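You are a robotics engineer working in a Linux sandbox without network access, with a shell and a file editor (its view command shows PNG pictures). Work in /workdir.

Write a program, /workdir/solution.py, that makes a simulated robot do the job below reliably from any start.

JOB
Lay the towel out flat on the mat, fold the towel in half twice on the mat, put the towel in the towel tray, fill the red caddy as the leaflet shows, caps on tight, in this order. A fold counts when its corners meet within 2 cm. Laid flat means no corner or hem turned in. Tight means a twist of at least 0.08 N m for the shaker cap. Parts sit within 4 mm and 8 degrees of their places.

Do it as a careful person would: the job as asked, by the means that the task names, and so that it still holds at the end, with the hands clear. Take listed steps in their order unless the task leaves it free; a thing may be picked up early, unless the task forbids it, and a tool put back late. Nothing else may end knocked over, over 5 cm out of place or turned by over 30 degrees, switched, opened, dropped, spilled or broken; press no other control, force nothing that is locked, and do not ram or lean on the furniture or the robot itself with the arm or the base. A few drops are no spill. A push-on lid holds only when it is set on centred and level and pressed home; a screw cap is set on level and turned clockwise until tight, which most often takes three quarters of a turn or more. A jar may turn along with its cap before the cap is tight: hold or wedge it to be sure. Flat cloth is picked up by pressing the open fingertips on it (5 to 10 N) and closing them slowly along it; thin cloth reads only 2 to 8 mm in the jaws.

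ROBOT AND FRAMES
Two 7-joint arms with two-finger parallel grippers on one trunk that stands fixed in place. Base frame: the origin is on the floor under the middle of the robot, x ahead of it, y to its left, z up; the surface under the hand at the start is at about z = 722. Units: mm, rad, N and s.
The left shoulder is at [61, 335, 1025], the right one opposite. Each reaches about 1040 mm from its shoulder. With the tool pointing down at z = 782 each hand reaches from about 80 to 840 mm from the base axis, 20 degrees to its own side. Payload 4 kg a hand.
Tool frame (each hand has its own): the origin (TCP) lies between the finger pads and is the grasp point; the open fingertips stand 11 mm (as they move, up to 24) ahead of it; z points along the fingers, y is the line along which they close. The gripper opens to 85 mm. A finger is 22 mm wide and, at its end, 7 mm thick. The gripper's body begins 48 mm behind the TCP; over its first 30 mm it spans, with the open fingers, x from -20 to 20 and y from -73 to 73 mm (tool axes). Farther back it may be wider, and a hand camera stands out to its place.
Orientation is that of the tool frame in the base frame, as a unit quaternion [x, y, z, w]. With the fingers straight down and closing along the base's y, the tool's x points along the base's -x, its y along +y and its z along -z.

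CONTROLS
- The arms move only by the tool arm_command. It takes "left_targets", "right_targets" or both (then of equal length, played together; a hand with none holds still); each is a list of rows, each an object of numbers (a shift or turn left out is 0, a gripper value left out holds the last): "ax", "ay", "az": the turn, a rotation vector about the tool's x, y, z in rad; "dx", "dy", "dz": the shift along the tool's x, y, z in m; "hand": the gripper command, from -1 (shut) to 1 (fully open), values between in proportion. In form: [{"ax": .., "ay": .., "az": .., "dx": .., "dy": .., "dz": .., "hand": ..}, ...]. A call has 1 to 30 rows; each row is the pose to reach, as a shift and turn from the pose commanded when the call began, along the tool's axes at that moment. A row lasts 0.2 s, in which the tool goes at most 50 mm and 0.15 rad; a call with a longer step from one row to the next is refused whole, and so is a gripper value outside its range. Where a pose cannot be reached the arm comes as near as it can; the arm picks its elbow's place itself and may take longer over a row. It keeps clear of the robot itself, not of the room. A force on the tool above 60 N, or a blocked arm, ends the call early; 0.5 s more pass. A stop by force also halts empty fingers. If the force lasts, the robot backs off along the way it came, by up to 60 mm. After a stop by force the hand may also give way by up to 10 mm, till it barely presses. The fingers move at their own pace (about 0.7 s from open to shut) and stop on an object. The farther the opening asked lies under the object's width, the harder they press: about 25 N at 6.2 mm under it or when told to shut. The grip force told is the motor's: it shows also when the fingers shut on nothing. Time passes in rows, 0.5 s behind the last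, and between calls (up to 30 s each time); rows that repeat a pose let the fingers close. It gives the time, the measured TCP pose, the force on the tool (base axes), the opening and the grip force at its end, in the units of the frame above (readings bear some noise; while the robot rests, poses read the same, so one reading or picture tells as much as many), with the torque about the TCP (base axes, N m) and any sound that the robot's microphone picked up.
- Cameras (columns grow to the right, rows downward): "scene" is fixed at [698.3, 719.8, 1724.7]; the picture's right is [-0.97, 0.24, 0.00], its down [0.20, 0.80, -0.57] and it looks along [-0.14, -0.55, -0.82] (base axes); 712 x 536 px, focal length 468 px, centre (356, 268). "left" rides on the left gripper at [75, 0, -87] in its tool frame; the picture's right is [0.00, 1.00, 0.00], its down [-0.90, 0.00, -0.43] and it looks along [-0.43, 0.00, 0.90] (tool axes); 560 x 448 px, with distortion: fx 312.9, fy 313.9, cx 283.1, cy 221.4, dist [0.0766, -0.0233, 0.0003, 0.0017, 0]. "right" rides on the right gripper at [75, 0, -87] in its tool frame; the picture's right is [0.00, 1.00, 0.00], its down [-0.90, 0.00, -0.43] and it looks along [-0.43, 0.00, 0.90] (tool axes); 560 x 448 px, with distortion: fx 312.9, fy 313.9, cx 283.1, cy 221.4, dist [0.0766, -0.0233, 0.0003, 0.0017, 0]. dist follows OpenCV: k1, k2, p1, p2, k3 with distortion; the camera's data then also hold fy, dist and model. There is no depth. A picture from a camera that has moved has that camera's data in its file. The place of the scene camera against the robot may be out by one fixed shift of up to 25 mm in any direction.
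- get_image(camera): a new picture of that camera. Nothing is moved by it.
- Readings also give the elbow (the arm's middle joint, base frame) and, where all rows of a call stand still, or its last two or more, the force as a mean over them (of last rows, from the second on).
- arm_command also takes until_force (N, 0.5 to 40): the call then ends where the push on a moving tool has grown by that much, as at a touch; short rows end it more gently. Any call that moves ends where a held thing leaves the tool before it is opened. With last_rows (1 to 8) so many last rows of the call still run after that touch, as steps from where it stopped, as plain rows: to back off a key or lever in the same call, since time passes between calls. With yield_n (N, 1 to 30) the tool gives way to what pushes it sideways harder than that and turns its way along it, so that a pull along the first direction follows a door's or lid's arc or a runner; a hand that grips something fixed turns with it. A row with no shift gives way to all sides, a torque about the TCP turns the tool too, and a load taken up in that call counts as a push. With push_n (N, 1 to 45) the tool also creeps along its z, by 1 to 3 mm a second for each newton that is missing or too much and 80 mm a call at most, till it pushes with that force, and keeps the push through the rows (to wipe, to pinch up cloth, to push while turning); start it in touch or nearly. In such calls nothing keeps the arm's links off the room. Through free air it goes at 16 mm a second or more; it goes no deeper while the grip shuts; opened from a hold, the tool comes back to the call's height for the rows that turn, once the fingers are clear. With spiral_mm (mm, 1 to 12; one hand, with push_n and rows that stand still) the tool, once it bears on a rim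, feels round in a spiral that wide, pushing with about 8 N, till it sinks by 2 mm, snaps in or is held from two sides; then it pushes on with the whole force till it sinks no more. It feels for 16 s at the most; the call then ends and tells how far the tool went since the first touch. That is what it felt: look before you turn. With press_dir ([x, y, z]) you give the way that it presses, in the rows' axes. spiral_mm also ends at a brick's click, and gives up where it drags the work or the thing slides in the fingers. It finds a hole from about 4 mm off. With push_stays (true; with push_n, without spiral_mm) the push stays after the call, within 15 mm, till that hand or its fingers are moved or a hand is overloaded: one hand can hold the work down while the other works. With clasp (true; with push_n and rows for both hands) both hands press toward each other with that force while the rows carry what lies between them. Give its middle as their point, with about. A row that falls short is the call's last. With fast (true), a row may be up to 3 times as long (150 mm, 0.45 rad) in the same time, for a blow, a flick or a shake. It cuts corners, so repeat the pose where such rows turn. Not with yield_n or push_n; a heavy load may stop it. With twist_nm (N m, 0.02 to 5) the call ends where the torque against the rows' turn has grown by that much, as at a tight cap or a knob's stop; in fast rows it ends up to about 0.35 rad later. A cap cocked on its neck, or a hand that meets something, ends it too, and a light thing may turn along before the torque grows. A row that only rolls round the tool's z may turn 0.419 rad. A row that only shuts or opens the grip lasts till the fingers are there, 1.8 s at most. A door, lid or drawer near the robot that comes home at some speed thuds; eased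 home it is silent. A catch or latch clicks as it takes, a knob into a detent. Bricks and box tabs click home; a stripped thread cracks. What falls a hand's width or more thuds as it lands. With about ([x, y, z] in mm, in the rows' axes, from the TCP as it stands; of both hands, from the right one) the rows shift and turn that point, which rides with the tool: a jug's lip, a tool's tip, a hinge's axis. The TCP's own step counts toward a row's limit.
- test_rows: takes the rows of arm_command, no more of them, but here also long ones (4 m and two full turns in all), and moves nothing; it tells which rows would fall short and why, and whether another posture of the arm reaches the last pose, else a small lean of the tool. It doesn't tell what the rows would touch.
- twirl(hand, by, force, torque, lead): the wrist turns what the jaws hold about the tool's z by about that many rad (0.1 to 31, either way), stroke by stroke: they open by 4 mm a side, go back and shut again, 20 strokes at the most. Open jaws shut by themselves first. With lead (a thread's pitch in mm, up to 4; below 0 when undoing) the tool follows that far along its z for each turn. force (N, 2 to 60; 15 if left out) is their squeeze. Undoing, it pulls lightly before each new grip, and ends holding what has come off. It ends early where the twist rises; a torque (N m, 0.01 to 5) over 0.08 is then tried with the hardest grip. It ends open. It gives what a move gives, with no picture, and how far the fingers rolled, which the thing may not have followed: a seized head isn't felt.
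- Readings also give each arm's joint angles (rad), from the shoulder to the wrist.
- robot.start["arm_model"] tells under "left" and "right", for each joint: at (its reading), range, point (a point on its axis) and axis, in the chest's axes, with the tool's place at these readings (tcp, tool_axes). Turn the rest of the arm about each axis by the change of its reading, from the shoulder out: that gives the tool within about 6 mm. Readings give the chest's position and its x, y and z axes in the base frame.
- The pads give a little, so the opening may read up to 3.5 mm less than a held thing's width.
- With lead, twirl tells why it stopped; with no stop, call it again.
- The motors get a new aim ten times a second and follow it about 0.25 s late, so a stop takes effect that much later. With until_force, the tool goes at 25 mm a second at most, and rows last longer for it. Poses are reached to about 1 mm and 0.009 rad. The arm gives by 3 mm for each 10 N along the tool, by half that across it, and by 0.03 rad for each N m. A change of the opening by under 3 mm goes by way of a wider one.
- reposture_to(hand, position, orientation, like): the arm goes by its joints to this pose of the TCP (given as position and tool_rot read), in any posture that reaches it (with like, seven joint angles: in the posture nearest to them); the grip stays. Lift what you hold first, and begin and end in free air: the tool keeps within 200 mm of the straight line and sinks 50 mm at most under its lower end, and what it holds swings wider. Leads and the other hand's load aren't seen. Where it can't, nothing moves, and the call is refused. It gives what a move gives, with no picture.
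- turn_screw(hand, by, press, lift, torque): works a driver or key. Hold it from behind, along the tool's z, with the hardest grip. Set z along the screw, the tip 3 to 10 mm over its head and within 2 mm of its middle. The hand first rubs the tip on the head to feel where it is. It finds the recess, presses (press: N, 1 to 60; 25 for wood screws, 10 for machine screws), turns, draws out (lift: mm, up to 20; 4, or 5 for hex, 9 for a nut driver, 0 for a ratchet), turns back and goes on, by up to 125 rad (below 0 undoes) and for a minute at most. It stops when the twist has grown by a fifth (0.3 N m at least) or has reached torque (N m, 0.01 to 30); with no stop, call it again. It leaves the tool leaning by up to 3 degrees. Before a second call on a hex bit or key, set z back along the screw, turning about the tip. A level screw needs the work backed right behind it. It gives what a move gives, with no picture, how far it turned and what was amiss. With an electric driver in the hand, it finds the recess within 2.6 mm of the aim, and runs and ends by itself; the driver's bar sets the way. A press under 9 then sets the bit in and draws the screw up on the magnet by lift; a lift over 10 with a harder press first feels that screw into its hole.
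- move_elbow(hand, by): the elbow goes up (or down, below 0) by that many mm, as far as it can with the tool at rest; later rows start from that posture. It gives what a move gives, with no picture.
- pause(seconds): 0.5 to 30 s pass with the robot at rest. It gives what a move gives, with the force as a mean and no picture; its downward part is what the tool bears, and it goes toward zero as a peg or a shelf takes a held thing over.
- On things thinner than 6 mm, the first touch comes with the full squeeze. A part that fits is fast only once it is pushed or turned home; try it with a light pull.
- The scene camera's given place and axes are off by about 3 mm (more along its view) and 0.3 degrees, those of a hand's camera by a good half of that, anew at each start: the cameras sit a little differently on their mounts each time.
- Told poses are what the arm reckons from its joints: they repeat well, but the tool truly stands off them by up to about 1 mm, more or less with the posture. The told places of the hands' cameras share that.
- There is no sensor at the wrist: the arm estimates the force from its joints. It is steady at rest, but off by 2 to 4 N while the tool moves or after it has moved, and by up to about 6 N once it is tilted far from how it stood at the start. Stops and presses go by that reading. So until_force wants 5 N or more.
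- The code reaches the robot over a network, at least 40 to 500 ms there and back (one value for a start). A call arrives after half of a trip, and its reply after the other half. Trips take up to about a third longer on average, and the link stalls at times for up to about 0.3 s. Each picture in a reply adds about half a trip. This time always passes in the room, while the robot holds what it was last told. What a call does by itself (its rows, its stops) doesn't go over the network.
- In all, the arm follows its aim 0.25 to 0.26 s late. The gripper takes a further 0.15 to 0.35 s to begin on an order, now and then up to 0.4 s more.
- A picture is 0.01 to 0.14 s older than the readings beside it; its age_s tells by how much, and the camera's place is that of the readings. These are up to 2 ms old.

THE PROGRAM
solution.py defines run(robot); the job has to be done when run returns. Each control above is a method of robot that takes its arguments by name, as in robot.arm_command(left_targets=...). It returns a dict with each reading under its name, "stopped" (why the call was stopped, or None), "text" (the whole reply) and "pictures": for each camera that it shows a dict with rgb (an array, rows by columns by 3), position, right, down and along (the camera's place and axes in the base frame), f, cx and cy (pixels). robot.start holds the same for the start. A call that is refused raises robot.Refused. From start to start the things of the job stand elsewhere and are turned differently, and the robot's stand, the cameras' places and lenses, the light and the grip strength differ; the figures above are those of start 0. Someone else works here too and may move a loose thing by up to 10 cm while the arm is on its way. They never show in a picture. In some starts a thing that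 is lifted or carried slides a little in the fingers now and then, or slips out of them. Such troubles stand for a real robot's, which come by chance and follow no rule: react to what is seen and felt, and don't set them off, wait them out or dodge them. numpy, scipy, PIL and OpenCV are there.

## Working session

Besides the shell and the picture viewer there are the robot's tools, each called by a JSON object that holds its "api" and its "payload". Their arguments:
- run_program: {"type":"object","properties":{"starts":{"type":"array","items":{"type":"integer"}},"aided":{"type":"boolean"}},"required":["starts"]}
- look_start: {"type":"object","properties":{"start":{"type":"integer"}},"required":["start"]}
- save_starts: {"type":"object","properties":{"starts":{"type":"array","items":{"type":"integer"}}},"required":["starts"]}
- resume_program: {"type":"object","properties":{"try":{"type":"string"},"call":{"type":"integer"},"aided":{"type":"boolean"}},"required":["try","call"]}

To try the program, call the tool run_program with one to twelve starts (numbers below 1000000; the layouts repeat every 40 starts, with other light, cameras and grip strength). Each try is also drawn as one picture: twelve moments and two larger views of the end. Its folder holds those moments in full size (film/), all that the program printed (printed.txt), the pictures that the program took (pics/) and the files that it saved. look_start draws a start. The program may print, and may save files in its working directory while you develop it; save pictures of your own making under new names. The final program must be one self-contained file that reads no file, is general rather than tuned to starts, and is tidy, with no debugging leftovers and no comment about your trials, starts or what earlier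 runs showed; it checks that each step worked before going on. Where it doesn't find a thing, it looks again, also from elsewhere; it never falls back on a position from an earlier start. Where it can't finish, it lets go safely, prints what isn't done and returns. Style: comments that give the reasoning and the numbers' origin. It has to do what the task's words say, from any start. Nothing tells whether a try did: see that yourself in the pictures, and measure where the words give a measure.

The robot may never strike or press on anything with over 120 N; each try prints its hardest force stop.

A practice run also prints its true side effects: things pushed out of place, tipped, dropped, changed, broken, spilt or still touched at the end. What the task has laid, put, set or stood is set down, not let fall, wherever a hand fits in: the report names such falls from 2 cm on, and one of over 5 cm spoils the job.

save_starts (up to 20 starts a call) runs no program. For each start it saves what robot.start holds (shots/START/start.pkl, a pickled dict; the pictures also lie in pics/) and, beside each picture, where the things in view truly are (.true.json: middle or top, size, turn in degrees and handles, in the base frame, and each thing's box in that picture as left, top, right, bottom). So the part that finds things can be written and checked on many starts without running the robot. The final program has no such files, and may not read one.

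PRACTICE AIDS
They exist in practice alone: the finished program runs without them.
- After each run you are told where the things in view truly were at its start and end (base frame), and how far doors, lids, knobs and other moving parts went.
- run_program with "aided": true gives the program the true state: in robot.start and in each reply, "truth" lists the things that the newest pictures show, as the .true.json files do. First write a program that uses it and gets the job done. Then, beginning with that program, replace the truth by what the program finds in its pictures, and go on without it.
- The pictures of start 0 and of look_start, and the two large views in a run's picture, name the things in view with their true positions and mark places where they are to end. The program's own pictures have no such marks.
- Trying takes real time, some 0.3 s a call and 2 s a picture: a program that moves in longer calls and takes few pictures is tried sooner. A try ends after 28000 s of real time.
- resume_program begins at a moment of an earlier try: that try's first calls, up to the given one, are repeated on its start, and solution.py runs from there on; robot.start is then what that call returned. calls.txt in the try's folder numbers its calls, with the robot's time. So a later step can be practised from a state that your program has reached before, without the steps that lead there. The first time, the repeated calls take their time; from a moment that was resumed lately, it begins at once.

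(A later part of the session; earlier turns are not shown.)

```bash
cd /workdir; wc -l src/*.py; cat src/a_base.py src/z_run.py
```

```text
   343 src/a_base.py
   140 src/b_view.py
    59 src/c_table.py
   590 src/d_towel.py
   174 src/e_shapes.py
    85 src/f_caddy.py
   493 src/g_kit.py
   130 src/z_run.py
  2014 total
import collections
import copy
import functools
import itertools

import numpy as np
import cv2
from scipy import ndimage
from scipy.optimize import least_squares
from scipy.spatial.transform import Rotation

HANDS = ("left", "right")
OTHER = {"left": "right", "right": "left"}
SIDE = {"left": 1.0, "right": -1.0}
UP = np.array([0.0, 0.0, 1.0])
AHEAD, LEFT = np.array([1.0, 0.0]), np.array([0.0, 1.0])
DOWN = np.diag([-1.0, 1.0, -1.0])   # fingers down, closing along y, camera toward the robot
MAT_Z = 722.0                       # the working surface, from the robot's description
TABLE_Z = 720.0                     # the mat is 2 mm thick
FULL_OPEN = 85.0
FINGERTIP = 24.0                    # how far the half-shut fingertips stand ahead of the TCP

# Sizes in mm, measured with the hands' cameras.
MAT_SIZE = np.array([540.0, 520.0])
TRAY_SIZE = np.array([280.0, 210.0])   # along the middle of its rim
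TRAY_FLOOR, TRAY_TOP = 724.0, 746.0
TOWEL = (395.0, 295.0)
PINCH_OPENING = 50.0                # a narrower pinch doesn't raise a ridge in flat cloth
RIDGE_OPENING = 62.0                # a fold line pinched this wide rises sharp and centres itself
CORNER_INSET = 13.0                 # a fingertip this far inside an edge lies wholly on the cloth
HANG_Z = 1430.0                     # hung from here by a corner, the towel leaves room for a hand below


class Setback(Exception):
    """A step didn't go as planned; the text says how. Whoever catches it looks again and starts over."""


def vec(*values):
    return np.array(values, float)


def norm(v):
    return float(np.linalg.norm(v))


def unit(v):
    return np.asarray(v, float) / max(norm(v), 1e-9)


def at(xy, z):
    return vec(xy[0], xy[1], z)


def heading(angle):
    return vec(np.cos(angle), np.sin(angle))


def angle_of(v):
    return float(np.arctan2(v[1], v[0]))


def left_of(v):
    return vec(-v[1], v[0])


def wrap(angle, period=2 * np.pi):
    return (angle + period / 2) % period - period / 2


def turn(rotvec):
    return Rotation.from_rotvec(rotvec).as_matrix()


def rotvec_of(matrix):
    return Rotation.from_matrix(matrix).as_rotvec()


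def tool(yaw, lean=(0.0, 0.0)):
    """Orientation with the camera on the side `yaw`, the fingers swung from straight down
    toward the level direction `lean` by that vector's length (rad)."""
    return turn([lean[1], -lean[0], 0.0]) @ turn([0.0, 0.0, yaw - np.pi]) @ DOWN


def yaw_and_lean(rot):
    """The inverse of tool()."""
    z = rot[:, 2]
    lean = unit(z[:2]) * np.arccos(np.clip(-z[2], -1.0, 1.0))
    upright = turn([lean[1], -lean[0], 0.0]).T @ rot
    return angle_of(upright[:, 0]), lean


def tips_ahead(opening):
    """The fingers swing on 57 mm links, so their tips come forward as they close."""
    return FINGERTIP - 13.0 * (opening / FULL_OPEN) ** 2.6


def hand_clearance(pos, rot, opening, points):
    """The least distance from the points to the hand, taken as boxes round the fingertips, the
    fingers, the body and the camera."""
    local = (points - pos) @ rot
    boxes = (((-11.0, -opening / 2 - 9.0, -12.0), (11.0, opening / 2 + 9.0, tips_ahead(opening))),
             ((-20.0, -opening / 2 - 30.0, -48.0), (20.0, opening / 2 + 30.0, -12.0)),
             ((-36.0, -73.0, -200.0), (36.0, 73.0, -48.0)), ((30.0, -35.0, -125.0), (100.0, 35.0, -65.0)))
    return min(np.linalg.norm(np.maximum(np.maximum(low - local, local - high), 0.0), axis=1).min(initial=1e3)
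               for low, high in boxes)


class Kinematics:
    """One arm as shoulder ball, elbow hinge and wrist ball, built from the robot's own model."""

    def __init__(self, start, hand):
        model = start["arm_model"][hand]
        chest, axes = vec(*start["chest position"]), np.array(start["chest axes"], float).T
        self.q0 = vec(*model["at"])
        self.limits = np.array(model["range"], float)
        self.points = np.array(model["point"], float) @ axes.T + chest
        self.axes = np.array([unit(a) for a in model["axis"]]) @ axes.T
        self.tcp0 = axes @ vec(*model["tcp"]) + chest
        self.rot0 = axes @ np.array(model["tool_axes"], float).T
        self.shoulder = self.points[1]
        self.upper = norm(self.points[3] - self.points[1])
        self.fore = norm(self.points[5] - self.points[3])
        self.hand_length = norm(self.tcp0 - self.points[5])

    def forward(self, q):
        """TCP, orientation, and the joints' points and axes at the angles q."""
        rot, shift, points, axes = np.eye(3), np.zeros(3), [], []
        steps = turn(self.axes * (q - self.q0)[:, None])
        for point, axis, step in zip(self.points, self.axes, steps):
            points.append(rot @ point + shift)
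            axes.append(rot @ axis)
            shift = shift + rot @ (point - step @ point)
            rot = rot @ step
        return rot @ self.tcp0 + shift, rot @ self.rot0, np.array(points), np.array(axes)

    def wrist(self, pos, rot):
        return pos - rot[:, 2] * self.hand_length

    def azimuth(self, pos, rot):
        return angle_of(self.wrist(pos, rot) - self.shoulder)

    def elbow(self, pos, rot):
        """The elbow at its highest place for this pose; None if the wrist is out of range."""
        line = self.wrist(pos, rot) - self.shoulder
        d = norm(line)
        if not 265.0 < d < self.upper + self.fore - 8.0:
            return None
        along = (d * d + self.upper ** 2 - self.fore ** 2) / (2 * d)
        rise = unit(UP - line * line[2] / (d * d))
        return self.shoulder + line * along / d + rise * np.sqrt(self.upper ** 2 - along ** 2)

    def wrist_angles(self, pos, rot):
        """The three wrist angles of the elbow-up posture, up to their signs; None if too far."""
        elbow = self.elbow(pos, rot)
        if elbow is None:
            return None
        fore = unit(self.wrist(pos, rot) - elbow)
        level = unit(np.cross(UP, self.wrist(pos, rot) - self.shoulder))
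        hinge = unit(np.cross(fore, rot[:, 2]))
        outer = np.cross(rot[:, 2], hinge)
        return vec(np.arctan2(np.cross(level, hinge) @ fore, level @ hinge),
                   np.arccos(np.clip(fore @ rot[:, 2], -1.0, 1.0)),
                   np.arctan2(np.cross(outer, rot[:, 0]) @ rot[:, 2], outer @ rot[:, 0]))

    def reaches(self, pos, rot, margin=0.1):
        """Whether the elbow-up posture takes this pose with the wrist inside its ranges."""
        angles = self.wrist_angles(pos, rot)
        return angles is not None and bool(np.all(np.abs(angles) < self.limits[4:, 1] - margin))

    def posture(self, pos, rot):
        """Joint angles for this pose with the elbow up and the arm not twisted."""
        elbow = self.elbow(pos, rot)

        def error(q):
            p, r, points, _ = self.forward(q)
            away = np.zeros(3) if elbow is None else (points[3] - elbow) * 0.1
            return np.r_[p - pos, 300.0 * rotvec_of(r @ rot.T), away]
        low, high = self.limits[:, 0] + 0.01, self.limits[:, 1] - 0.01
        seeds = [vec(self.azimuth(pos, rot), 0.5, 0.0, 1.5, 0.0, 1.0, roll) for roll in (0.0, -2.2, 2.2)]
        fits = [least_squares(error, np.clip(s, low, high), bounds=(low, high), max_nfev=40) for s in seeds]
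        return min(fits, key=lambda fit: fit.cost).x


class Arms:
    """Moves the two hands through poses given in the base frame."""

    def __init__(self, robot):
        self.robot = robot
        self.last = robot.start
        self.heard = ""     # the sounds that the moves have made
        self.kin = {h: Kinematics(robot.start, h) for h in HANDS}
        self.camera_error = {h: np.zeros(6) for h in HANDS}
        self.mount = {}     # each camera's place and axes in its tool frame, focal length, middle row
        for hand in HANDS:
            view, (pos, rot) = View(robot.start["pictures"][hand]), self.pose(hand)
            self.mount[hand] = (rot.T @ (view.origin - pos), view.axes @ rot, *view.matrix[1, 1:])

    def pose(self, hand):
        return (vec(*self.last[hand + "_position"]),
                Rotation.from_quat(self.last[hand + "_tool_rot"]).as_matrix())

    def pos(self, hand):
        return self.pose(hand)[0]

    def width(self, hand):
        return float(self.last[hand + "_grip_width"])

    def force(self, hand):
        return vec(*self.last[hand + "_contact_force"])

    def line(self, hand, pos, rot=None, step=45.0, start=None, rows=1):
        """Poses along a straight line. The last joint has a gap in its range where the camera
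        faces the shoulder, so the yaw goes the way round that does not cross it."""
        p0, r0 = start or self.pose(hand)
        rot = r0 if rot is None else rot
        pos = np.asarray(pos, float)
        (y0, l0), (y1, l1) = yaw_and_lean(r0), yaw_and_lean(rot)

        def poses(spin):
            swing = np.hypot(spin, norm(l1 - l0)) + 0.5 * min(abs(spin), norm(l1 - l0))
            n = int(max(rows, np.ceil(norm(pos - p0) / step), np.ceil(swing / 0.14)))
            return [(p0 + (pos - p0) * t, tool(y0 + spin * t, l0 + (l1 - l0) * t))
                    for t in np.arange(1, n + 1) / n]

        def widest_roll(path):
            angles = [self.kin[hand].wrist_angles(*p) for p in [(p0, r0)] + path]
            return max((abs(a[2]) for a in angles if a is not None), default=0.0)
        spin = wrap(y1 - y0)
        path = poses(spin)
        if abs(spin) > 0.5 and widest_roll(path) > 2.8:
            other = poses(spin - np.sign(spin) * 2 * np.pi)
            return other if widest_roll(other) < widest_roll(path) - 0.05 else path
        return path

    def route(self, hand, stops, step=45.0):
        """Lines through several (position, orientation) stops."""
        path = []
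        for pos, rot in stops:
            path += self.line(hand, pos, rot, step, path[-1] if path else None)
        return path

    def play(self, paths, grips=None, **options):
        """Runs one list of poses per hand, side by side. grips: opening in mm per hand, one value
        or one per row. Rows count from the measured pose, so that the arm's sag doesn't add up.
        Returns False if a call ended early."""
        n = max(len(p) for p in paths.values())
        for first in range(0, n, 30):
            call = {}
            for hand, path in paths.items():
                p0, r0 = self.pose(hand)
                rows = []
                for i in range(first, min(first + 30, n)):
                    pos, rot = path[min(i, len(path) - 1)]
                    values = np.r_[r0.T @ (pos - p0) / 1000.0, rotvec_of(r0.T @ rot)]
                    row = dict(zip(("dx", "dy", "dz", "ax", "ay", "az"), values.tolist()))
                    if grips and hand in grips:
                        widths = np.atleast_1d(grips[hand])
                        width = widths[min(i, len(widths) - 1)]
                        row["hand"] = float(np.clip(2.0 * width / FULL_OPEN - 1.0, -1.0, 1.0))
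                    rows.append(row)
                call[hand + "_targets"] = rows
            try:
                self.last = self.robot.arm_command(**call, **options)
            except self.robot.Refused as refusal:
                raise Setback("a move was refused: %s" % refusal)
            self.heard += "".join(line for line in self.last["text"].split("\n") if line.startswith("heard"))
            if self.last["stopped"] is not None or "out of reach" in self.last["text"]:
                return False
        return True

    def move(self, hand, pos, rot=None, grip=None, step=45.0, **options):
        return self.play({hand: self.line(hand, pos, rot, step)},
                         None if grip is None else {hand: grip}, **options)

    def move_both(self, goals, grips=None, step=45.0, **options):
        """Straight lines that begin and end together. goals: (position, orientation) per hand."""
        n = max(len(self.line(h, *g, step)) for h, g in goals.items())
        return self.play({h: self.line(h, *g, step, rows=n) for h, g in goals.items()}, grips, **options)

    def grip(self, hands, width, **options):
        hands = [hands] if isinstance(hands, str) else hands
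        return self.play({h: [self.pose(h)] for h in hands}, {h: width for h in hands}, **options)

    def pause(self, seconds=0.5):
        self.last = self.robot.pause(seconds=seconds)

    def picture(self, camera):
        return self.robot.get_image(camera=camera)["pictures"][camera]

    def look(self, hand):
        return View(self.picture(hand)).corrected(self.camera_error[hand])

    def settle_posture(self, hand):
        """Wide turns swing the elbow aside or flip the wrist, and later moves then run into a joint's
        end. The elbow is raised with the tool at rest. Unwinding the wrist swings the tool, so that
        is only done with an open hand high above the table."""
        pos, rot = self.pose(hand)
        elbow = self.kin[hand].elbow(pos, rot)
        if elbow is None:
            return
        if norm(elbow - vec(*self.last[hand + "_elbow"])) > 130.0:
            try:
                self.last = self.robot.move_elbow(hand=hand, by=elbow[2] - self.last[hand + "_elbow"][2])
            except self.robot.Refused:
                pass
        joints = self.last[hand + "_joint angles"]
        wound = abs(joints[2]) > 1.3 or (abs(joints[4]) > 2.2 and rot[2, 2] < -0.75)
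        if wound and pos[2] > 900.0 and self.width(hand) > FULL_OPEN - 3.0:
            self.reposture(hand, pos, rot)

    def reposture(self, hand, pos, rot):
        kin = self.kin[hand]
        like = kin.posture(pos, rot)
        try:
            self.last = self.robot.reposture_to(hand=hand, position=pos.tolist(), like=like.tolist(),
                                                orientation=Rotation.from_matrix(rot).as_quat().tolist())
        except self.robot.Refused:
            return False
        return True

    def travel(self, goals, grips=None):
        """Takes hands through free air. A hand that the straight line leaves short goes by its joints."""
        if not self.move_both(goals, grips):
            for hand, (pos, rot) in goals.items():
                if not self.move(hand, pos, rot) and not self.reposture(hand, pos, rot):
                    raise Setback("the %s hand can't get to %s" % (hand, np.round(pos)))
        for hand in goals:
            self.settle_posture(hand)

    def look_pose(self, hand, point, distance, yaw=None, row=150.0):
        """The pose, as upright as the arm's reach allows, in which the hand's camera has `point`
        that far away in the middle of this picture row (the fingers hide the rows below 255)."""
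        kin, (place, axes, focal, middle) = self.kin[hand], self.mount[hand]
        outward = unit((point - kin.shoulder)[:2])
        yaw = angle_of(outward) if yaw is None else yaw
        ray = unit(axes[2] + axes[1] * (row - middle) / focal)
        upright = heading(yaw) * np.arctan2(-ray[0], ray[2])
        for lean in sorted(np.arange(-0.6, 1.2, 0.05), key=abs):
            rot = tool(yaw, upright + outward * lean)
            pos = point - rot @ (place + ray * distance)
            if kin.reaches(pos, rot):
                return pos, rot
        raise Setback("the %s camera can't be aimed at %s" % (hand, np.round(point)))


class Job:
    """The steps in their order, each checked before the next."""

    def __init__(self, arms):
        self.arms = arms
        self.mat = self.locate_mat()
        self.towel, self.kit = Towel(arms, self.mat), Kit(arms, self.mat)
        self.tray = None        # its middle and the heading of its long side
        self.near = self.mat + (150.0, 130.0)   # where to look for the towel first
        self.room_made = False
        self.stowed = False

    def locate_mat(self):
        arms, views = self.arms, []
        for x in (420.0, 720.0, 570.0):
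            arms.travel({h: arms.look_pose(h, vec(x, y, MAT_Z), 540.0, 0.0) for h, y in zip(HANDS, (330.0, -170.0))})
            views += [arms.look(h) for h in HANDS]
            mat = find_mat(views) if len(views) > 2 else None
            if mat is not None:
                return mat
        raise Setback("the mat isn't in view")

    def locate_tray(self):
        """The tray stands on the mat's right. It is looked for anew each time, since it may be moved."""
        arms = self.arms
        near = self.tray[0] if self.tray else self.mat + (-90.0, -395.0)
        for shift, distance in (((0.0, 0.0), 520.0), ((60.0, -60.0), 600.0), ((-40.0, 30.0), 600.0)):
            arms.travel({"right": arms.look_pose("right", at(near + shift, TRAY_TOP), distance, 0.0, 135.0),
                         "left": self.towel.park("left")}, {h: FULL_OPEN for h in HANDS})
            tray = find_tray(arms.look("right"), near + shift + (30.0, -20.0))
            if tray:
                self.tray = tray
                return
        raise Setback("the towel tray isn't in view")

    def in_tray(self, points, more=0.0):
        return np.all(np.abs((points - self.tray[0]) @ turn(UP * self.tray[1])[:2, :2]) < TRAY_SIZE / 2 + more, -1)

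    def lift_towel(self):
        """Takes the towel up from wherever it lies, once the parts are out of its way. Where it hides or
        touches a part, it is first moved to the near end of the lane."""
        towel, kit = self.towel, self.kit
        for attempts_left in (2, 1, 0):
            outline = towel.find(self.near)
            if not self.room_made:
                self.room_made = kit.clear(outline) or not attempts_left
                outline = towel.find(outline.middle)
            rim = rim_of(*self.tray, count=30).reshape(-1, 2)
            towel.lift_heap(outline, np.vstack([kit.obstacles(), np.c_[rim, np.full(len(rim), TRAY_TOP)]]),
                            TRAY_FLOOR if self.in_tray(outline.middle) else MAT_Z)
            self.near = towel.place
            if self.room_made:
                return
            towel.let_go()
            self.arms.travel({"right": towel.park("right")})
            kit.scan()

    def fold_and_stow(self, slack):
        """One go from the towel as it lies to the towel in the tray. The limits on the corners' mismatch
        grow by `slack` mm."""
        towel = self.towel
        fold_x = max(self.tray[0][0], 520.0)    # in front of the tray, but not so near that the hands crowd the trunk
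        self.lift_towel()
        once = towel.fold_first(towel.lay_flat(), fold_x)
        if once.mismatch(AHEAD, 199.0, 296.0) > FIRST_LIMIT + slack:
            raise Setback("the corners of the first fold don't meet")
        twice = towel.fold_second(once)
        if twice.mismatch(-LEFT, 148.0, 200.0) > SECOND_LIMIT + slack:
            raise Setback("the corners of the second fold don't meet")
        self.locate_tray()
        self.near = self.tray[0]
        stowed = towel.stow(twice, self.tray)
        self.locate_tray()
        if not self.in_tray(stowed.points).all():
            raise Setback("the towel isn't wholly in the tray")
        if stowed.mismatch(-left_of(heading(self.tray[1])), 148.0, 200.0) > TRAY_LIMIT + slack:
            raise Setback("the towel's layers have shifted on the way into the tray")

    def do_towel(self):
        """Cloth doesn't always fall the same way, so a go that ends badly is begun again."""
        for go in range(GOES):
            try:
                self.fold_and_stow(max(0.0, 2.0 * (go - 5)))
                self.stowed = True
                return
            except Setback as setback:
                print(setback)
            self.free_hands()

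    def free_hands(self):
        """Whatever a hand holds is set down, and both hands go up and aside."""
        for step in (self.kit.recover, self.towel.let_go, self.towel.let_go):
            try:
                if step != self.kit.recover or self.kit.held:
                    step()
            except Setback as setback:
                print(setback)

    def work(self):
        self.locate_tray()
        self.arms.travel({"right": self.towel.park("right")})
        self.kit.scan()
        if not self.kit.calibrate():
            self.kit.scan()
            self.kit.calibrate()
        self.do_towel()
        self.arms.travel({"right": self.towel.park("right")})
        self.kit.fill()

    def undone(self):
        return ["the towel isn't folded in its tray"] * (not self.stowed) + self.kit.undone()


FIRST_LIMIT, SECOND_LIMIT, TRAY_LIMIT, GOES = 10.0, 18.0, 18.0, 10


def run(robot):
    try:
        job = Job(Arms(robot))
    except Setback as setback:
        print("Nothing is done:", setback)
        return
    try:
        job.work()
    except Setback as setback:
        print(setback)
    job.free_hands()
    print("Not done: " + "; ".join(job.undone()) if job.undone() else "The job is done.")
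```

```bash
cd /workdir; cat src/d_towel.py | head -420
```

```text
class Outline:
    """The towel's border as one picture shows it, anticlockwise with a point every 2 mm."""

    def __init__(self, view, near=None, z=MAT_Z + 2.0):
        lines = [view.on_plane(c, z)[:, :2] for c in contours_of(yellowness(view.rgb), 300.0)]
        # The roll of hazard tape is yellow too, but covers less than half of this area.
        lines = [line for line in lines if abs(area_of(line)) > 6000.0
                 and (near is None or np.linalg.norm(line - near, axis=1).min() < 300.0)]
        if not lines:
            raise Setback("the towel isn't in view")
        self.points = resampled(lines[0], 2.0)
        self.cut = view.hidden(view.project(np.c_[self.points, np.full(len(self.points), z)]))
        self.area = area_of(self.points)
        self.middle = self.points.mean(0)

    def tips(self):
        return [i for i in tips_of(self.points, 12, 2.25) if not self.cut[i]]

    def stretch(self, index, first, last):
        """The points from `first` to `last` mm along the border from point `index`; below 0 goes backward."""
        steps = np.arange(first, last, 2.0 * np.sign(last)) / 2.0
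        return self.points[(index + steps.astype(int)) % len(self.points)]

    def marks(self):
        """Indices of the points farthest out toward the corners of the smallest enclosing rectangle."""
        along = np.radians(cv2.minAreaRect(self.points.astype(np.float32))[2])
        return [int(np.argmax(self.points @ heading(along + np.pi / 4 + k * np.pi / 2))) for k in range(4)]

    def quad(self):
        """The corners at which the lines along the four sides cross."""
        count, lines = len(self.points), []
        for a, b in zip(self.marks, np.roll(self.marks, -1)):
            lines.append(fit_line(self.points[np.arange(a + 6, a + max((b - a) % count - 6, 12)) % count]))
        return np.array([crossing(lines[k - 1], lines[k]) for k in range(4)])

    def side(self, way, corners=None):
        """The two corners, anticlockwise, of the side that faces `way`."""
        corners = self.quad if corners is None else corners
        return max(zip(corners, np.roll(corners, -1, 0)), key=lambda ends: -left_of(unit(ends[1] - ends[0])) @ way)

    def size(self):
        """The lengths of the two sides along x and of the two along y."""
        return [[norm(np.subtract(*self.side(way * sign))) for sign in (1.0, -1.0)] for way in (LEFT, AHEAD)]

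    def flaw(self, way):
        """The widest gap between the quad and the border on the half that faces `way`. A corner or a
        hem that is turned in leaves one."""
        frame = resampled(np.repeat(self.quad, 3, 0), 3.0)
        frame = np.vstack([frame, self.quad])
        frame = frame[(frame - self.middle) @ way > 0.0]
        return float(np.linalg.norm(frame[:, None] - self.points, axis=2).min(1).max())

    def mismatch(self, way, depth, width):
        """How far the corners of a towel that is folded toward `way` lie apart at the most. Folded
        truly it is `depth` deep and `width` wide. A layer that reaches further does so at the other's
        cost, so that counts twice."""
        a, b = self.side(way)
        along = unit(b - a)
        across, deep = (self.points - (a + b) / 2) @ along, (self.points - a) @ left_of(along)
        sideways = max(np.ptp(across[deep > 0.7 * depth]) - width, 0.0) if deep.max() > 0.8 * depth else depth
        return max(float(np.hypot(2.0 * (deep[across * sign > 0.25 * width].max(initial=0.0) - depth), sideways))
                   for sign in (1.0, -1.0))


def inward(hand, lean):
    """Fingers swung toward the other arm and a little ahead, the camera outside and below."""
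    way = -SIDE[hand] * 1.3
    return tool(way + np.pi, heading(way) * lean)


LEAN, LOW_LEAN, TAUT = 1.15, 0.75, 2.0
OPEN1, PUSH1, OPEN2, PUSH2 = 44.0, 15.0, 63.0, 9.0


class Cloth:
    """What the hands do with cloth, wherever it lies."""

    def __init__(self, arms):
        self.arms = arms

    def tip(self, hand):
        pos, rot = self.arms.pose(hand)
        return pos + rot[:, 2] * FINGERTIP

    def holds(self, hand):
        return 0.6 < self.arms.width(hand) < 25.0       # empty jaws read up to 0.4 mm, a single layer about 1.5

    def check_hold(self, hands):
        for hand in hands:
            if not self.holds(hand):
                raise Setback("the %s hand doesn't hold the towel" % hand)

    def holding(self, hand, tip, yaw, lean=(0.0, 0.0), way=None, room=0.0):
        """The pose with the fingertips' lower edge at `tip`; they are 22 mm wide. The fingers lean further
        along `way` (else away from the shoulder) as far as the reach demands, also `room` mm back along them."""
        kin = self.arms.kin[hand]
        way = unit((tip - kin.shoulder)[:2]) if way is None else way
        for more in sorted(np.arange(-1.3, 1.31, 0.05), key=abs):
            rot = tool(yaw, lean + way * more)
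            pos = tip + UP * 11.0 * abs(rot[2, 0]) - rot[:, 2] * FINGERTIP
            if all(kin.reaches(pos - rot[:, 2] * back, rot) for back in (0.0, room)):
                return pos, rot
        raise Setback("the %s hand can't reach the towel at %s" % (hand, np.round(tip)))

    def pinching(self, hand, xy, yaw, splay=0.0, z=MAT_Z):
        """The pose for a pinch. The fingers lean only about the line they close along, so that both
        tips meet the mat."""
        return self.holding(hand, at(xy, z + 2.0), yaw, heading(yaw) * splay, heading(yaw), 60.0)

    def pinch(self, poses, shifts=None, opening=PINCH_OPENING, push=7.0, wait=2):
        """Presses open fingertips on the cloth and shuts them slowly. shifts: how a hand moves per mm
        that a finger closes."""
        arms, widths = self.arms, np.r_[[opening] * wait, np.linspace(opening, 0.0, 6), 0.0, 0.0]
        arms.travel({h: (p - r[:, 2] * 55.0, r) for h, (p, r) in poses.items()}, {h: opening for h in poses})
        if not arms.move_both({h: (p + UP * 10.0, r) for h, (p, r) in poses.items()}, step=5.0, until_force=14.0):
            raise Setback("the fingers met something hard above the towel")
        arms.move_both(poses, step=5.0)
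        arms.play({h: [(at(p[:2] + (shifts[h] * (opening - w) / 2 if shifts else 0.0), arms.pos(h)[2]), r) for w in widths]
                   for h, (p, r) in poses.items()}, {h: widths for h in poses}, push_n=push)
        self.check_hold(poses)

    def scoop(self, hand, xy, inside, yaw, band, gap, drop, push):
        """Takes all layers at the edge point xy. The inner finger pins them `band` mm inside. The outer one
        starts `gap` mm outside, stays `drop` mm lower so that it slides on the mat, and pushes them up."""
        arms, opening = self.arms, band + gap

        def pose(width):
            tip = at(xy + inside * (band - width / 2), MAT_Z + 2.0 + drop / 2)
            return self.holding(hand, tip, yaw, inside * min(drop / (width + 7.0), 0.18), heading(yaw), 60.0)
        pos, rot = pose(opening)
        arms.travel({hand: (pos + UP * 50.0, rot)}, {hand: opening})
        arms.move(hand, pos + UP * 7.0, step=8.0)
        arms.move(hand, pos, step=4.0)
        widths, z = np.r_[opening, opening, opening, np.linspace(opening, 0.0, 8), 0.0, 0.0], arms.pos(hand)[2]
        arms.play({hand: [(at(p, z), r) for p, r in map(pose, widths)]}, {hand: widths}, push_n=push)
        self.check_hold([hand])

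    def scoop_edge(self, near, far, yaws, leans, *how):
        """Both hands take the ends of the edge that faces the tray, one behind the other. The near
        hand goes first and then leans out of the other's way."""
        along = unit(far - near)
        for hand, xy, yaw, lean in zip(HANDS, (near + along * 17.0, far - along * 20.0), yaws, leans):
            self.scoop(hand, xy, left_of(along), angle_of(along) + yaw, *how)
            self.sweep([{hand: self.holding(hand, self.tip(hand) + UP * 7.0, angle_of(along) + yaw, lean)}])

    def unpinch(self, shifts, slack, opening=PINCH_OPENING + 4.0):
        """The pinch backward: pressing on, the fingers spread the gathered cloth again and draw it
        `slack` mm further."""
        arms = self.arms
        widths = np.r_[0.0, 0.0, 0.0, np.linspace(0.0, opening, 6), opening, opening]
        arms.play({h: [(arms.pos(h) + at(shift, 0.0) * w * (0.5 + slack / opening), arms.pose(h)[1]) for w in widths]
                   for h, shift in shifts.items()}, {h: widths for h in shifts}, push_n=5.0)

    def rise(self, hands, by):
        """Up, and back toward the shoulder where an outstretched arm has no room to go straight up."""
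        arms, goals = self.arms, {}
        for hand in hands:
            pos, rot = arms.pose(hand)
            back = at(unit((arms.kin[hand].shoulder - pos)[:2]), 0.0)
            ends = [pos + UP * by + back * d for d in (0.0, 15.0, 30.0, 60.0, 90.0)]
            goals[hand] = (next((p for p in ends if arms.kin[hand].reaches(p, rot)), ends[-1]), rot)
        arms.move_both(goals)

    def sweep(self, stations, step=35.0):
        """The hands through stations (each a pose per hand) without a halt, in step, holding the towel."""
        arms, paths = self.arms, {h: [] for h in stations[0]}
        for station in stations:
            starts = {h: path[-1] if path else arms.pose(h) for h, path in paths.items()}
            rows = max(len(arms.line(h, *station[h], step, starts[h])) for h in paths)
            for h in paths:
                paths[h] += arms.line(h, *station[h], step, starts[h], rows)
        if not arms.play(paths) and any(norm(arms.pos(h) - path[-1][0]) > 8.0 for h, path in paths.items()):
            raise Setback("the arms stopped short with the towel")
        self.check_hold(paths)

    def edge_carrier(self, way, leans):
        """A function that gives both hands' poses for a place of the held edge's middle and a height. The
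        edge is turned square to `way` by the given share. leans(z): how each hand's fingers lean there."""
        half = (self.tip("left") - self.tip("right"))[:2] / 2
        spin = wrap(angle_of(left_of(way)) - angle_of(half), np.pi)
        yaws = {h: yaw_and_lean(self.arms.pose(h)[1])[0] for h in HANDS}

        def station(xy, z, share=1.0):
            spun = turn(UP * spin * share)[:2, :2]
            return {h: self.holding(h, at(xy + spun @ half * SIDE[h], MAT_Z + z), yaws[h] + spin * share, lean)
                    for h, lean in zip(HANDS, leans(z))}
        return station

    def between_tips(self):
        return (self.tip("left") + self.tip("right"))[:2] / 2

    def lay_down(self, end, way, hang):
        """Lifts the held ridge till the towel hangs `hang` mm long, lays it down traveling along `way`, and
        lets go with the middle between the fingertips at `end`."""
        splays = [yaw_and_lean(self.arms.pose(h)[1])[1] for h in HANDS]
        # The hands creep toward each other as they pinch, and a slack ridge would sag.
        out = at(unit((self.tip("left") - self.tip("right"))[:2]), 0.0)
        self.sweep([{h: (self.arms.pos(h) + out * SIDE[h] * TAUT + UP * 30.0, self.arms.pose(h)[1]) for h in HANDS}], 15.0)

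        def leans(z):
            # Round a bend each layer falls about 3 mm per rad behind the next, and stays so once the hems lie
            # on each other. With the fingers trailing, the bend at their tips undoes the one at the mat.
            # Low down, the gripper's body limits that.
            return [splay - way * np.interp(z, (45.0, hang - 35.0, hang + 22.0, hang + 35.0), (LOW_LEAN, LEAN, LEAN, 0.0)) for splay in splays]
        # The way is 75 mm longer than the towel and begins shallow: that draws the hems out behind,
        # where they would else curl under.
        centre, station, first = self.between_tips(), self.edge_carrier(way, leans), end - way * (hang + 75.0)
        self.sweep([station(centre, hang + 35.0, 0.0)], 30.0)
        self.sweep([station((centre + first) / 2, hang + 29.0, 0.5), station(first, hang + 22.0)], 30.0)
        self.sweep([station(first + way * 5.0, hang + 12.0), station(first + way * 90.0, hang - 35.0),
                    station(end - way * 58.0, 45.0), station(end - way * 30.0, 16.0)], 25.0)
        self.sweep([station(end - way * 19.0, 10.0), station(end - way * 8.0, 6.0), station(end, 6.0)], 8.0)
        # The lower fingers slide out from under the ridge.
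        path = [station(end + way * on, z) for on, z in ((2, 8), (5, 11), (8, 14), (20, 17), (34, 21), (48, 26), (60, 43))]
        self.arms.play({h: [poses[h] for poses in path] for h in HANDS}, {h: (9.0, 18.0, 27.0) for h in HANDS})
        self.rise(HANDS, 80.0)

    def release(self, way, opening):
        """Opens while going on along `way`, so that the rear finger stays put and pushes no layer back."""
        arms, widths = self.arms, np.linspace(0.0, opening, 5)
        arms.play({h: [(arms.pos(h) + at(way * w / 2, w / 10), arms.pose(h)[1]) for w in widths] for h in HANDS},
                  {h: widths for h in HANDS})
        self.rise(HANDS, 90.0)


class Towel(Cloth):
    """Spreads, folds and stows the towel with both hands."""

    def __init__(self, arms, mat):
        super().__init__(arms)
        self.mat = mat
        # Parts may stand on the mat's left, so the towel's lane runs along the mat's right edge.
        self.lane = mat[1] - MAT_SIZE[1] / 2 + TOWEL[1] / 2 + 20.0
        # Nearer than this the hands would crowd the trunk.
        self.near = max(mat[0] - MAT_SIZE[0] / 2 + 15.0, 317.0)
        self.place = vec(self.near + TOWEL[0] / 2, self.lane)   # the flat towel's middle
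        self.hub = vec(590.0, self.lane)    # where both arms reach high and low
        self.tried = []

    def park(self, hand):
        return vec(430.0, self.lane + SIDE[hand] * 380.0, 1080.0), tool(0.0)

    def survey(self, centre, distance, hand="left", z=MAT_Z + 2.0):
        """The whole outline from above."""
        arms = self.arms
        for _ in range(3):
            # From the side the left camera has the towel's length across its picture.
            yaw = 0.0 if hand == "right" else -np.pi / 2 if centre[1] < self.mat[1] else None
            arms.travel({hand: arms.look_pose(hand, at(centre, z), distance, yaw, 135.0),
                         OTHER[hand]: self.park(OTHER[hand])}, {h: FULL_OPEN for h in HANDS})
            outline = Outline(arms.look(hand), centre, z)
            if not outline.cut.any():
                break
            centre, distance = outline.middle, min(distance + 70.0, 640.0)
        return outline

    def find(self, near):
        """The towel's outline, looked for first where it should be and then all over the table."""
        for spot in (near, self.place, self.mat + (150.0, 130.0), self.mat + (-90.0, -330.0), self.mat + (0.0, 350.0)):
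            try:
                return self.survey(spot, 430.0, z=MAT_Z + 13.0)
            except Setback:
                continue
        raise Setback("the towel is nowhere on the table")

    def put_down(self):
        """Lowers what the hands hold onto the near part of the lane and lets go."""
        arms, spot = self.arms, vec(self.near + 150.0, self.lane - 20.0)
        holders = [h for h in HANDS if self.holds(h)]
        if holders and min(arms.pos(h)[2] for h in holders) < MAT_Z + 90.0:
            arms.grip(holders, 50.0)
            holders = []
        for hand in HANDS:
            if hand not in holders:
                if arms.pos(hand)[2] < 850.0:
                    self.rise([hand], 130.0)
                arms.travel({hand: self.park(hand)}, {hand: FULL_OPEN})
        if holders:
            half = np.clip(norm(arms.pos("left") - arms.pos("right")) / 2 - 10.0, 80.0, 170.0) * (len(holders) - 1)
            for xy, z in ((spot + AHEAD * 110.0, max(arms.pos(holders[0])[2] - 280.0, 880.0)), (spot, MAT_Z + 45.0)):
                arms.travel({h: self.holding(h, at(xy + LEFT * SIDE[h] * half, z), *yaw_and_lean(inward(h, 0.5)))
                             for h in holders})
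            arms.grip(holders, 60.0)
            self.rise(holders, 130.0)
        return holders

    def shed(self, hand):
        """Cloth can catch in a gripper's linkage and then hangs on with the jaws open. Held high, it
        fills that hand's picture. The other hand pulls it off."""
        arms, other = self.arms, OTHER[hand]
        arms.travel({hand: (at(self.hub, HANG_Z - 60.0), inward(hand, 1.2)), other: self.park(other)}, {h: FULL_OPEN for h in HANDS})
        if arms.look(hand).towel_mask.mean() < 0.04:
            return
        arms.travel({hand: (at(self.hub, HANG_Z), inward(hand, 1.2))})
        self.take_lowest_corner(other, HANG_Z - 400.0)
        for width, force in ((300.0, 30.0), (640.0, 22.0)):
            arms.move_both({h: (at(self.hub + vec(-40.0, SIDE[h] * width / 2), 1240.0), inward(h, 1.3)) for h in HANDS},
                           step=20.0, until_force=force)
        arms.travel({other: (at(self.hub, 1280.0), inward(other, 1.2)), hand: self.park(hand)})
        self.put_down()

    def let_go(self):
        """After a setback: the towel on the table and both hands free of it."""
        for hand in self.put_down():
            self.shed(hand)

    # From a heap to a towel held by a short edge.

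    def lift_heap(self, outline, obstacles, floor=MAT_Z):
        """The left hand takes the heap near its rim, since a towel hung by its rim has one clearly
        lowest corner. Places where it has missed before count as worse."""
        arms, shoulder = self.arms, self.arms.kin["left"].shoulder[:2]
        inner = [p + left_of(unit(q - p)) * 22.0 for p, q in zip(outline.points[::4], np.roll(outline.points, -4, 0)[::4])]
        polygon = outline.points.astype(np.float32)
        inner = [p for p in inner if cv2.pointPolygonTest(polygon, tuple(map(float, p)), True) > 19.0] or [outline.middle]

        def cost(xy):
            nearest = np.linalg.norm(obstacles[:, :2] - xy, axis=1).min(initial=1e3)
            return (norm(xy - shoulder) + 0.7 * abs(xy[1] - outline.middle[1]) + 3.0 * max(70.0 - nearest, 0.0)
                    + sum(200.0 for p in self.tried if norm(p - xy) < 45.0))
        for xy, aside in itertools.product(sorted(inner, key=cost), (0.0, 0.7, -0.7)):
            yaw = angle_of(xy - shoulder) + aside
            try:
                pos, rot = self.pinching("left", xy, yaw, z=floor)
            except Setback:
                continue
            if all(hand_clearance(pos - rot[:, 2] * back, rot, 60.0, obstacles) > 8.0 for back in (0.0, 40.0, 80.0)):
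                break
        else:
            raise Setback("the hand has no room at the towel")
        self.tried.append(xy)
        arms.travel({"left": (pos - rot[:, 2] * 130.0, rot)}, {"left": 60.0})
        self.pinch({"left": (pos, rot)}, opening=60.0)
        # Up over the heap's middle, so that the towel peels off and sweeps over nothing beside it.
        middle = (xy + outline.middle) / 2
        self.sweep([{"left": self.holding("left", at(p, z), yaw)} for p, z in
                    ((xy, 830.0), (middle, 980.0), (0.75 * middle + 0.25 * self.hub, 1180.0))])
        arms.travel({"left": (at(self.hub, HANG_Z), inward("left", 1.2))})
        self.check_hold(["left"])

    def lowest_point(self, views):
        """The towel's point that is lowest as seen from the line between the cameras: all pictures
        show that same point, so its place is sharp."""
        origin = views[0].origin
        level = at(unit(self.hub - origin[:2]), 0.0)

        def elevation(points):
            return (points[:, 2] - origin[2]) / ((points - origin) @ level)
        points = carve(views, grid(at(self.hub - 150.0, HANG_Z - 540.0), at(self.hub + 150.0, HANG_Z - 100.0), 4.0))
        if len(points) < 200:
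            raise Setback("the hanging towel isn't in view")
        # Specks that hang free of the towel aren't part of it.
        cells = np.round((points - points.min(0)) / 4.0).astype(int)
        solid = np.zeros(cells.max(0) + 1, bool)
        solid[tuple(cells.T)] = True
        labels = ndimage.label(ndimage.binary_dilation(solid), np.ones((3, 3, 3)))[0][tuple(cells.T)]
        points = points[labels == np.argmax(np.bincount(labels))]
        rough = points[np.argmin(elevation(points))]
        points = np.vstack([rough, carve(views, grid(rough - 21.0, rough + 21.0, 1.5))])
        return np.median(points[elevation(points) < elevation(points).min() + 0.008], axis=0)

    def lowest_corner(self, taker, guess):
        """Three pictures from side by side, with the camera a little under the corner."""
        arms, rot = self.arms, inward(taker, 1.5)
        camera_z = guess - 12.0
        for _ in range(3):
            views = []
            for side in (0.0, -70.0, 70.0):
                pos = at(self.hub, camera_z + 69.0) - rot[:, 2] * 190.0 + rot[:, 1] * side
                arms.travel({taker: (pos, rot)}, {taker: FULL_OPEN})
                views.append(arms.look(taker))
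            try:
                tip = self.lowest_point(views)
            except Setback:     # a towel that is still folded hangs short
                camera_z, tip = min(camera_z + 130.0, HANG_Z - 150.0), None
                continue
            if -30.0 < tip[2] - camera_z < 45.0:
                break
            camera_z = max(tip[2] - (20.0 if tip[2] > camera_z else 40.0), 900.0)
        if tip is None:
            raise Setback("the hanging towel isn't in view")
        return tip

    def take_lowest_corner(self, taker, guess):
        arms, rot = self.arms, inward(taker, 1.5)
        for attempt in range(3):
            tip = self.lowest_corner(taker, guess)
            guess = tip[2]
            goal = tip + UP * (15.0 + 3.0 * attempt) + rot[:, 2] * 3.0
            arms.play({taker: arms.route(taker, [(goal - rot[:, 2] * 100.0, rot), (goal, rot)], 30.0)})
            arms.grip(taker, 0.0)
            if self.holds(taker):
                return
            arms.move(taker, goal - rot[:, 2] * 100.0, grip=FULL_OPEN)
        raise Setback("the fingers missed the towel's lowest corner")

    def find_diagonal(self):
        """Hand over hand to the lowest corner, till the hands hold opposite corners. Those are 500 mm
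        apart and the long edge is only 400, so the taut length tells. Returns a width just short of it."""
        arms, holder, guess = self.arms, "left", HANG_Z - 335.0

        def level(width):
            return {h: (at(self.hub + vec(-40.0, SIDE[h] * width / 2), 1220.0), inward(h, 0.8)) for h in HANDS}
        for handover in range(7):
            taker = OTHER[holder]
            self.take_lowest_corner(taker, guess)
            apart = norm(arms.pos("left") - arms.pos("right"))
            # Level first, so that an end which is let go doesn't fall over the other hand.
            arms.move_both(level(max(apart - 15.0, 160.0)))
            # The first grip is a pinch beside the rim, which would leave its corner bunched.
            if handover and apart > 365.0 and all(self.holds(h) for h in HANDS):
                arms.move_both(level(520.0), step=7.0, until_force=6.0)
                width = norm(arms.pos("left") - arms.pos("right")) - 7.0
                if all(self.holds(h) for h in HANDS) and width > 440.0:
                    return width
            if not self.holds(taker):
```

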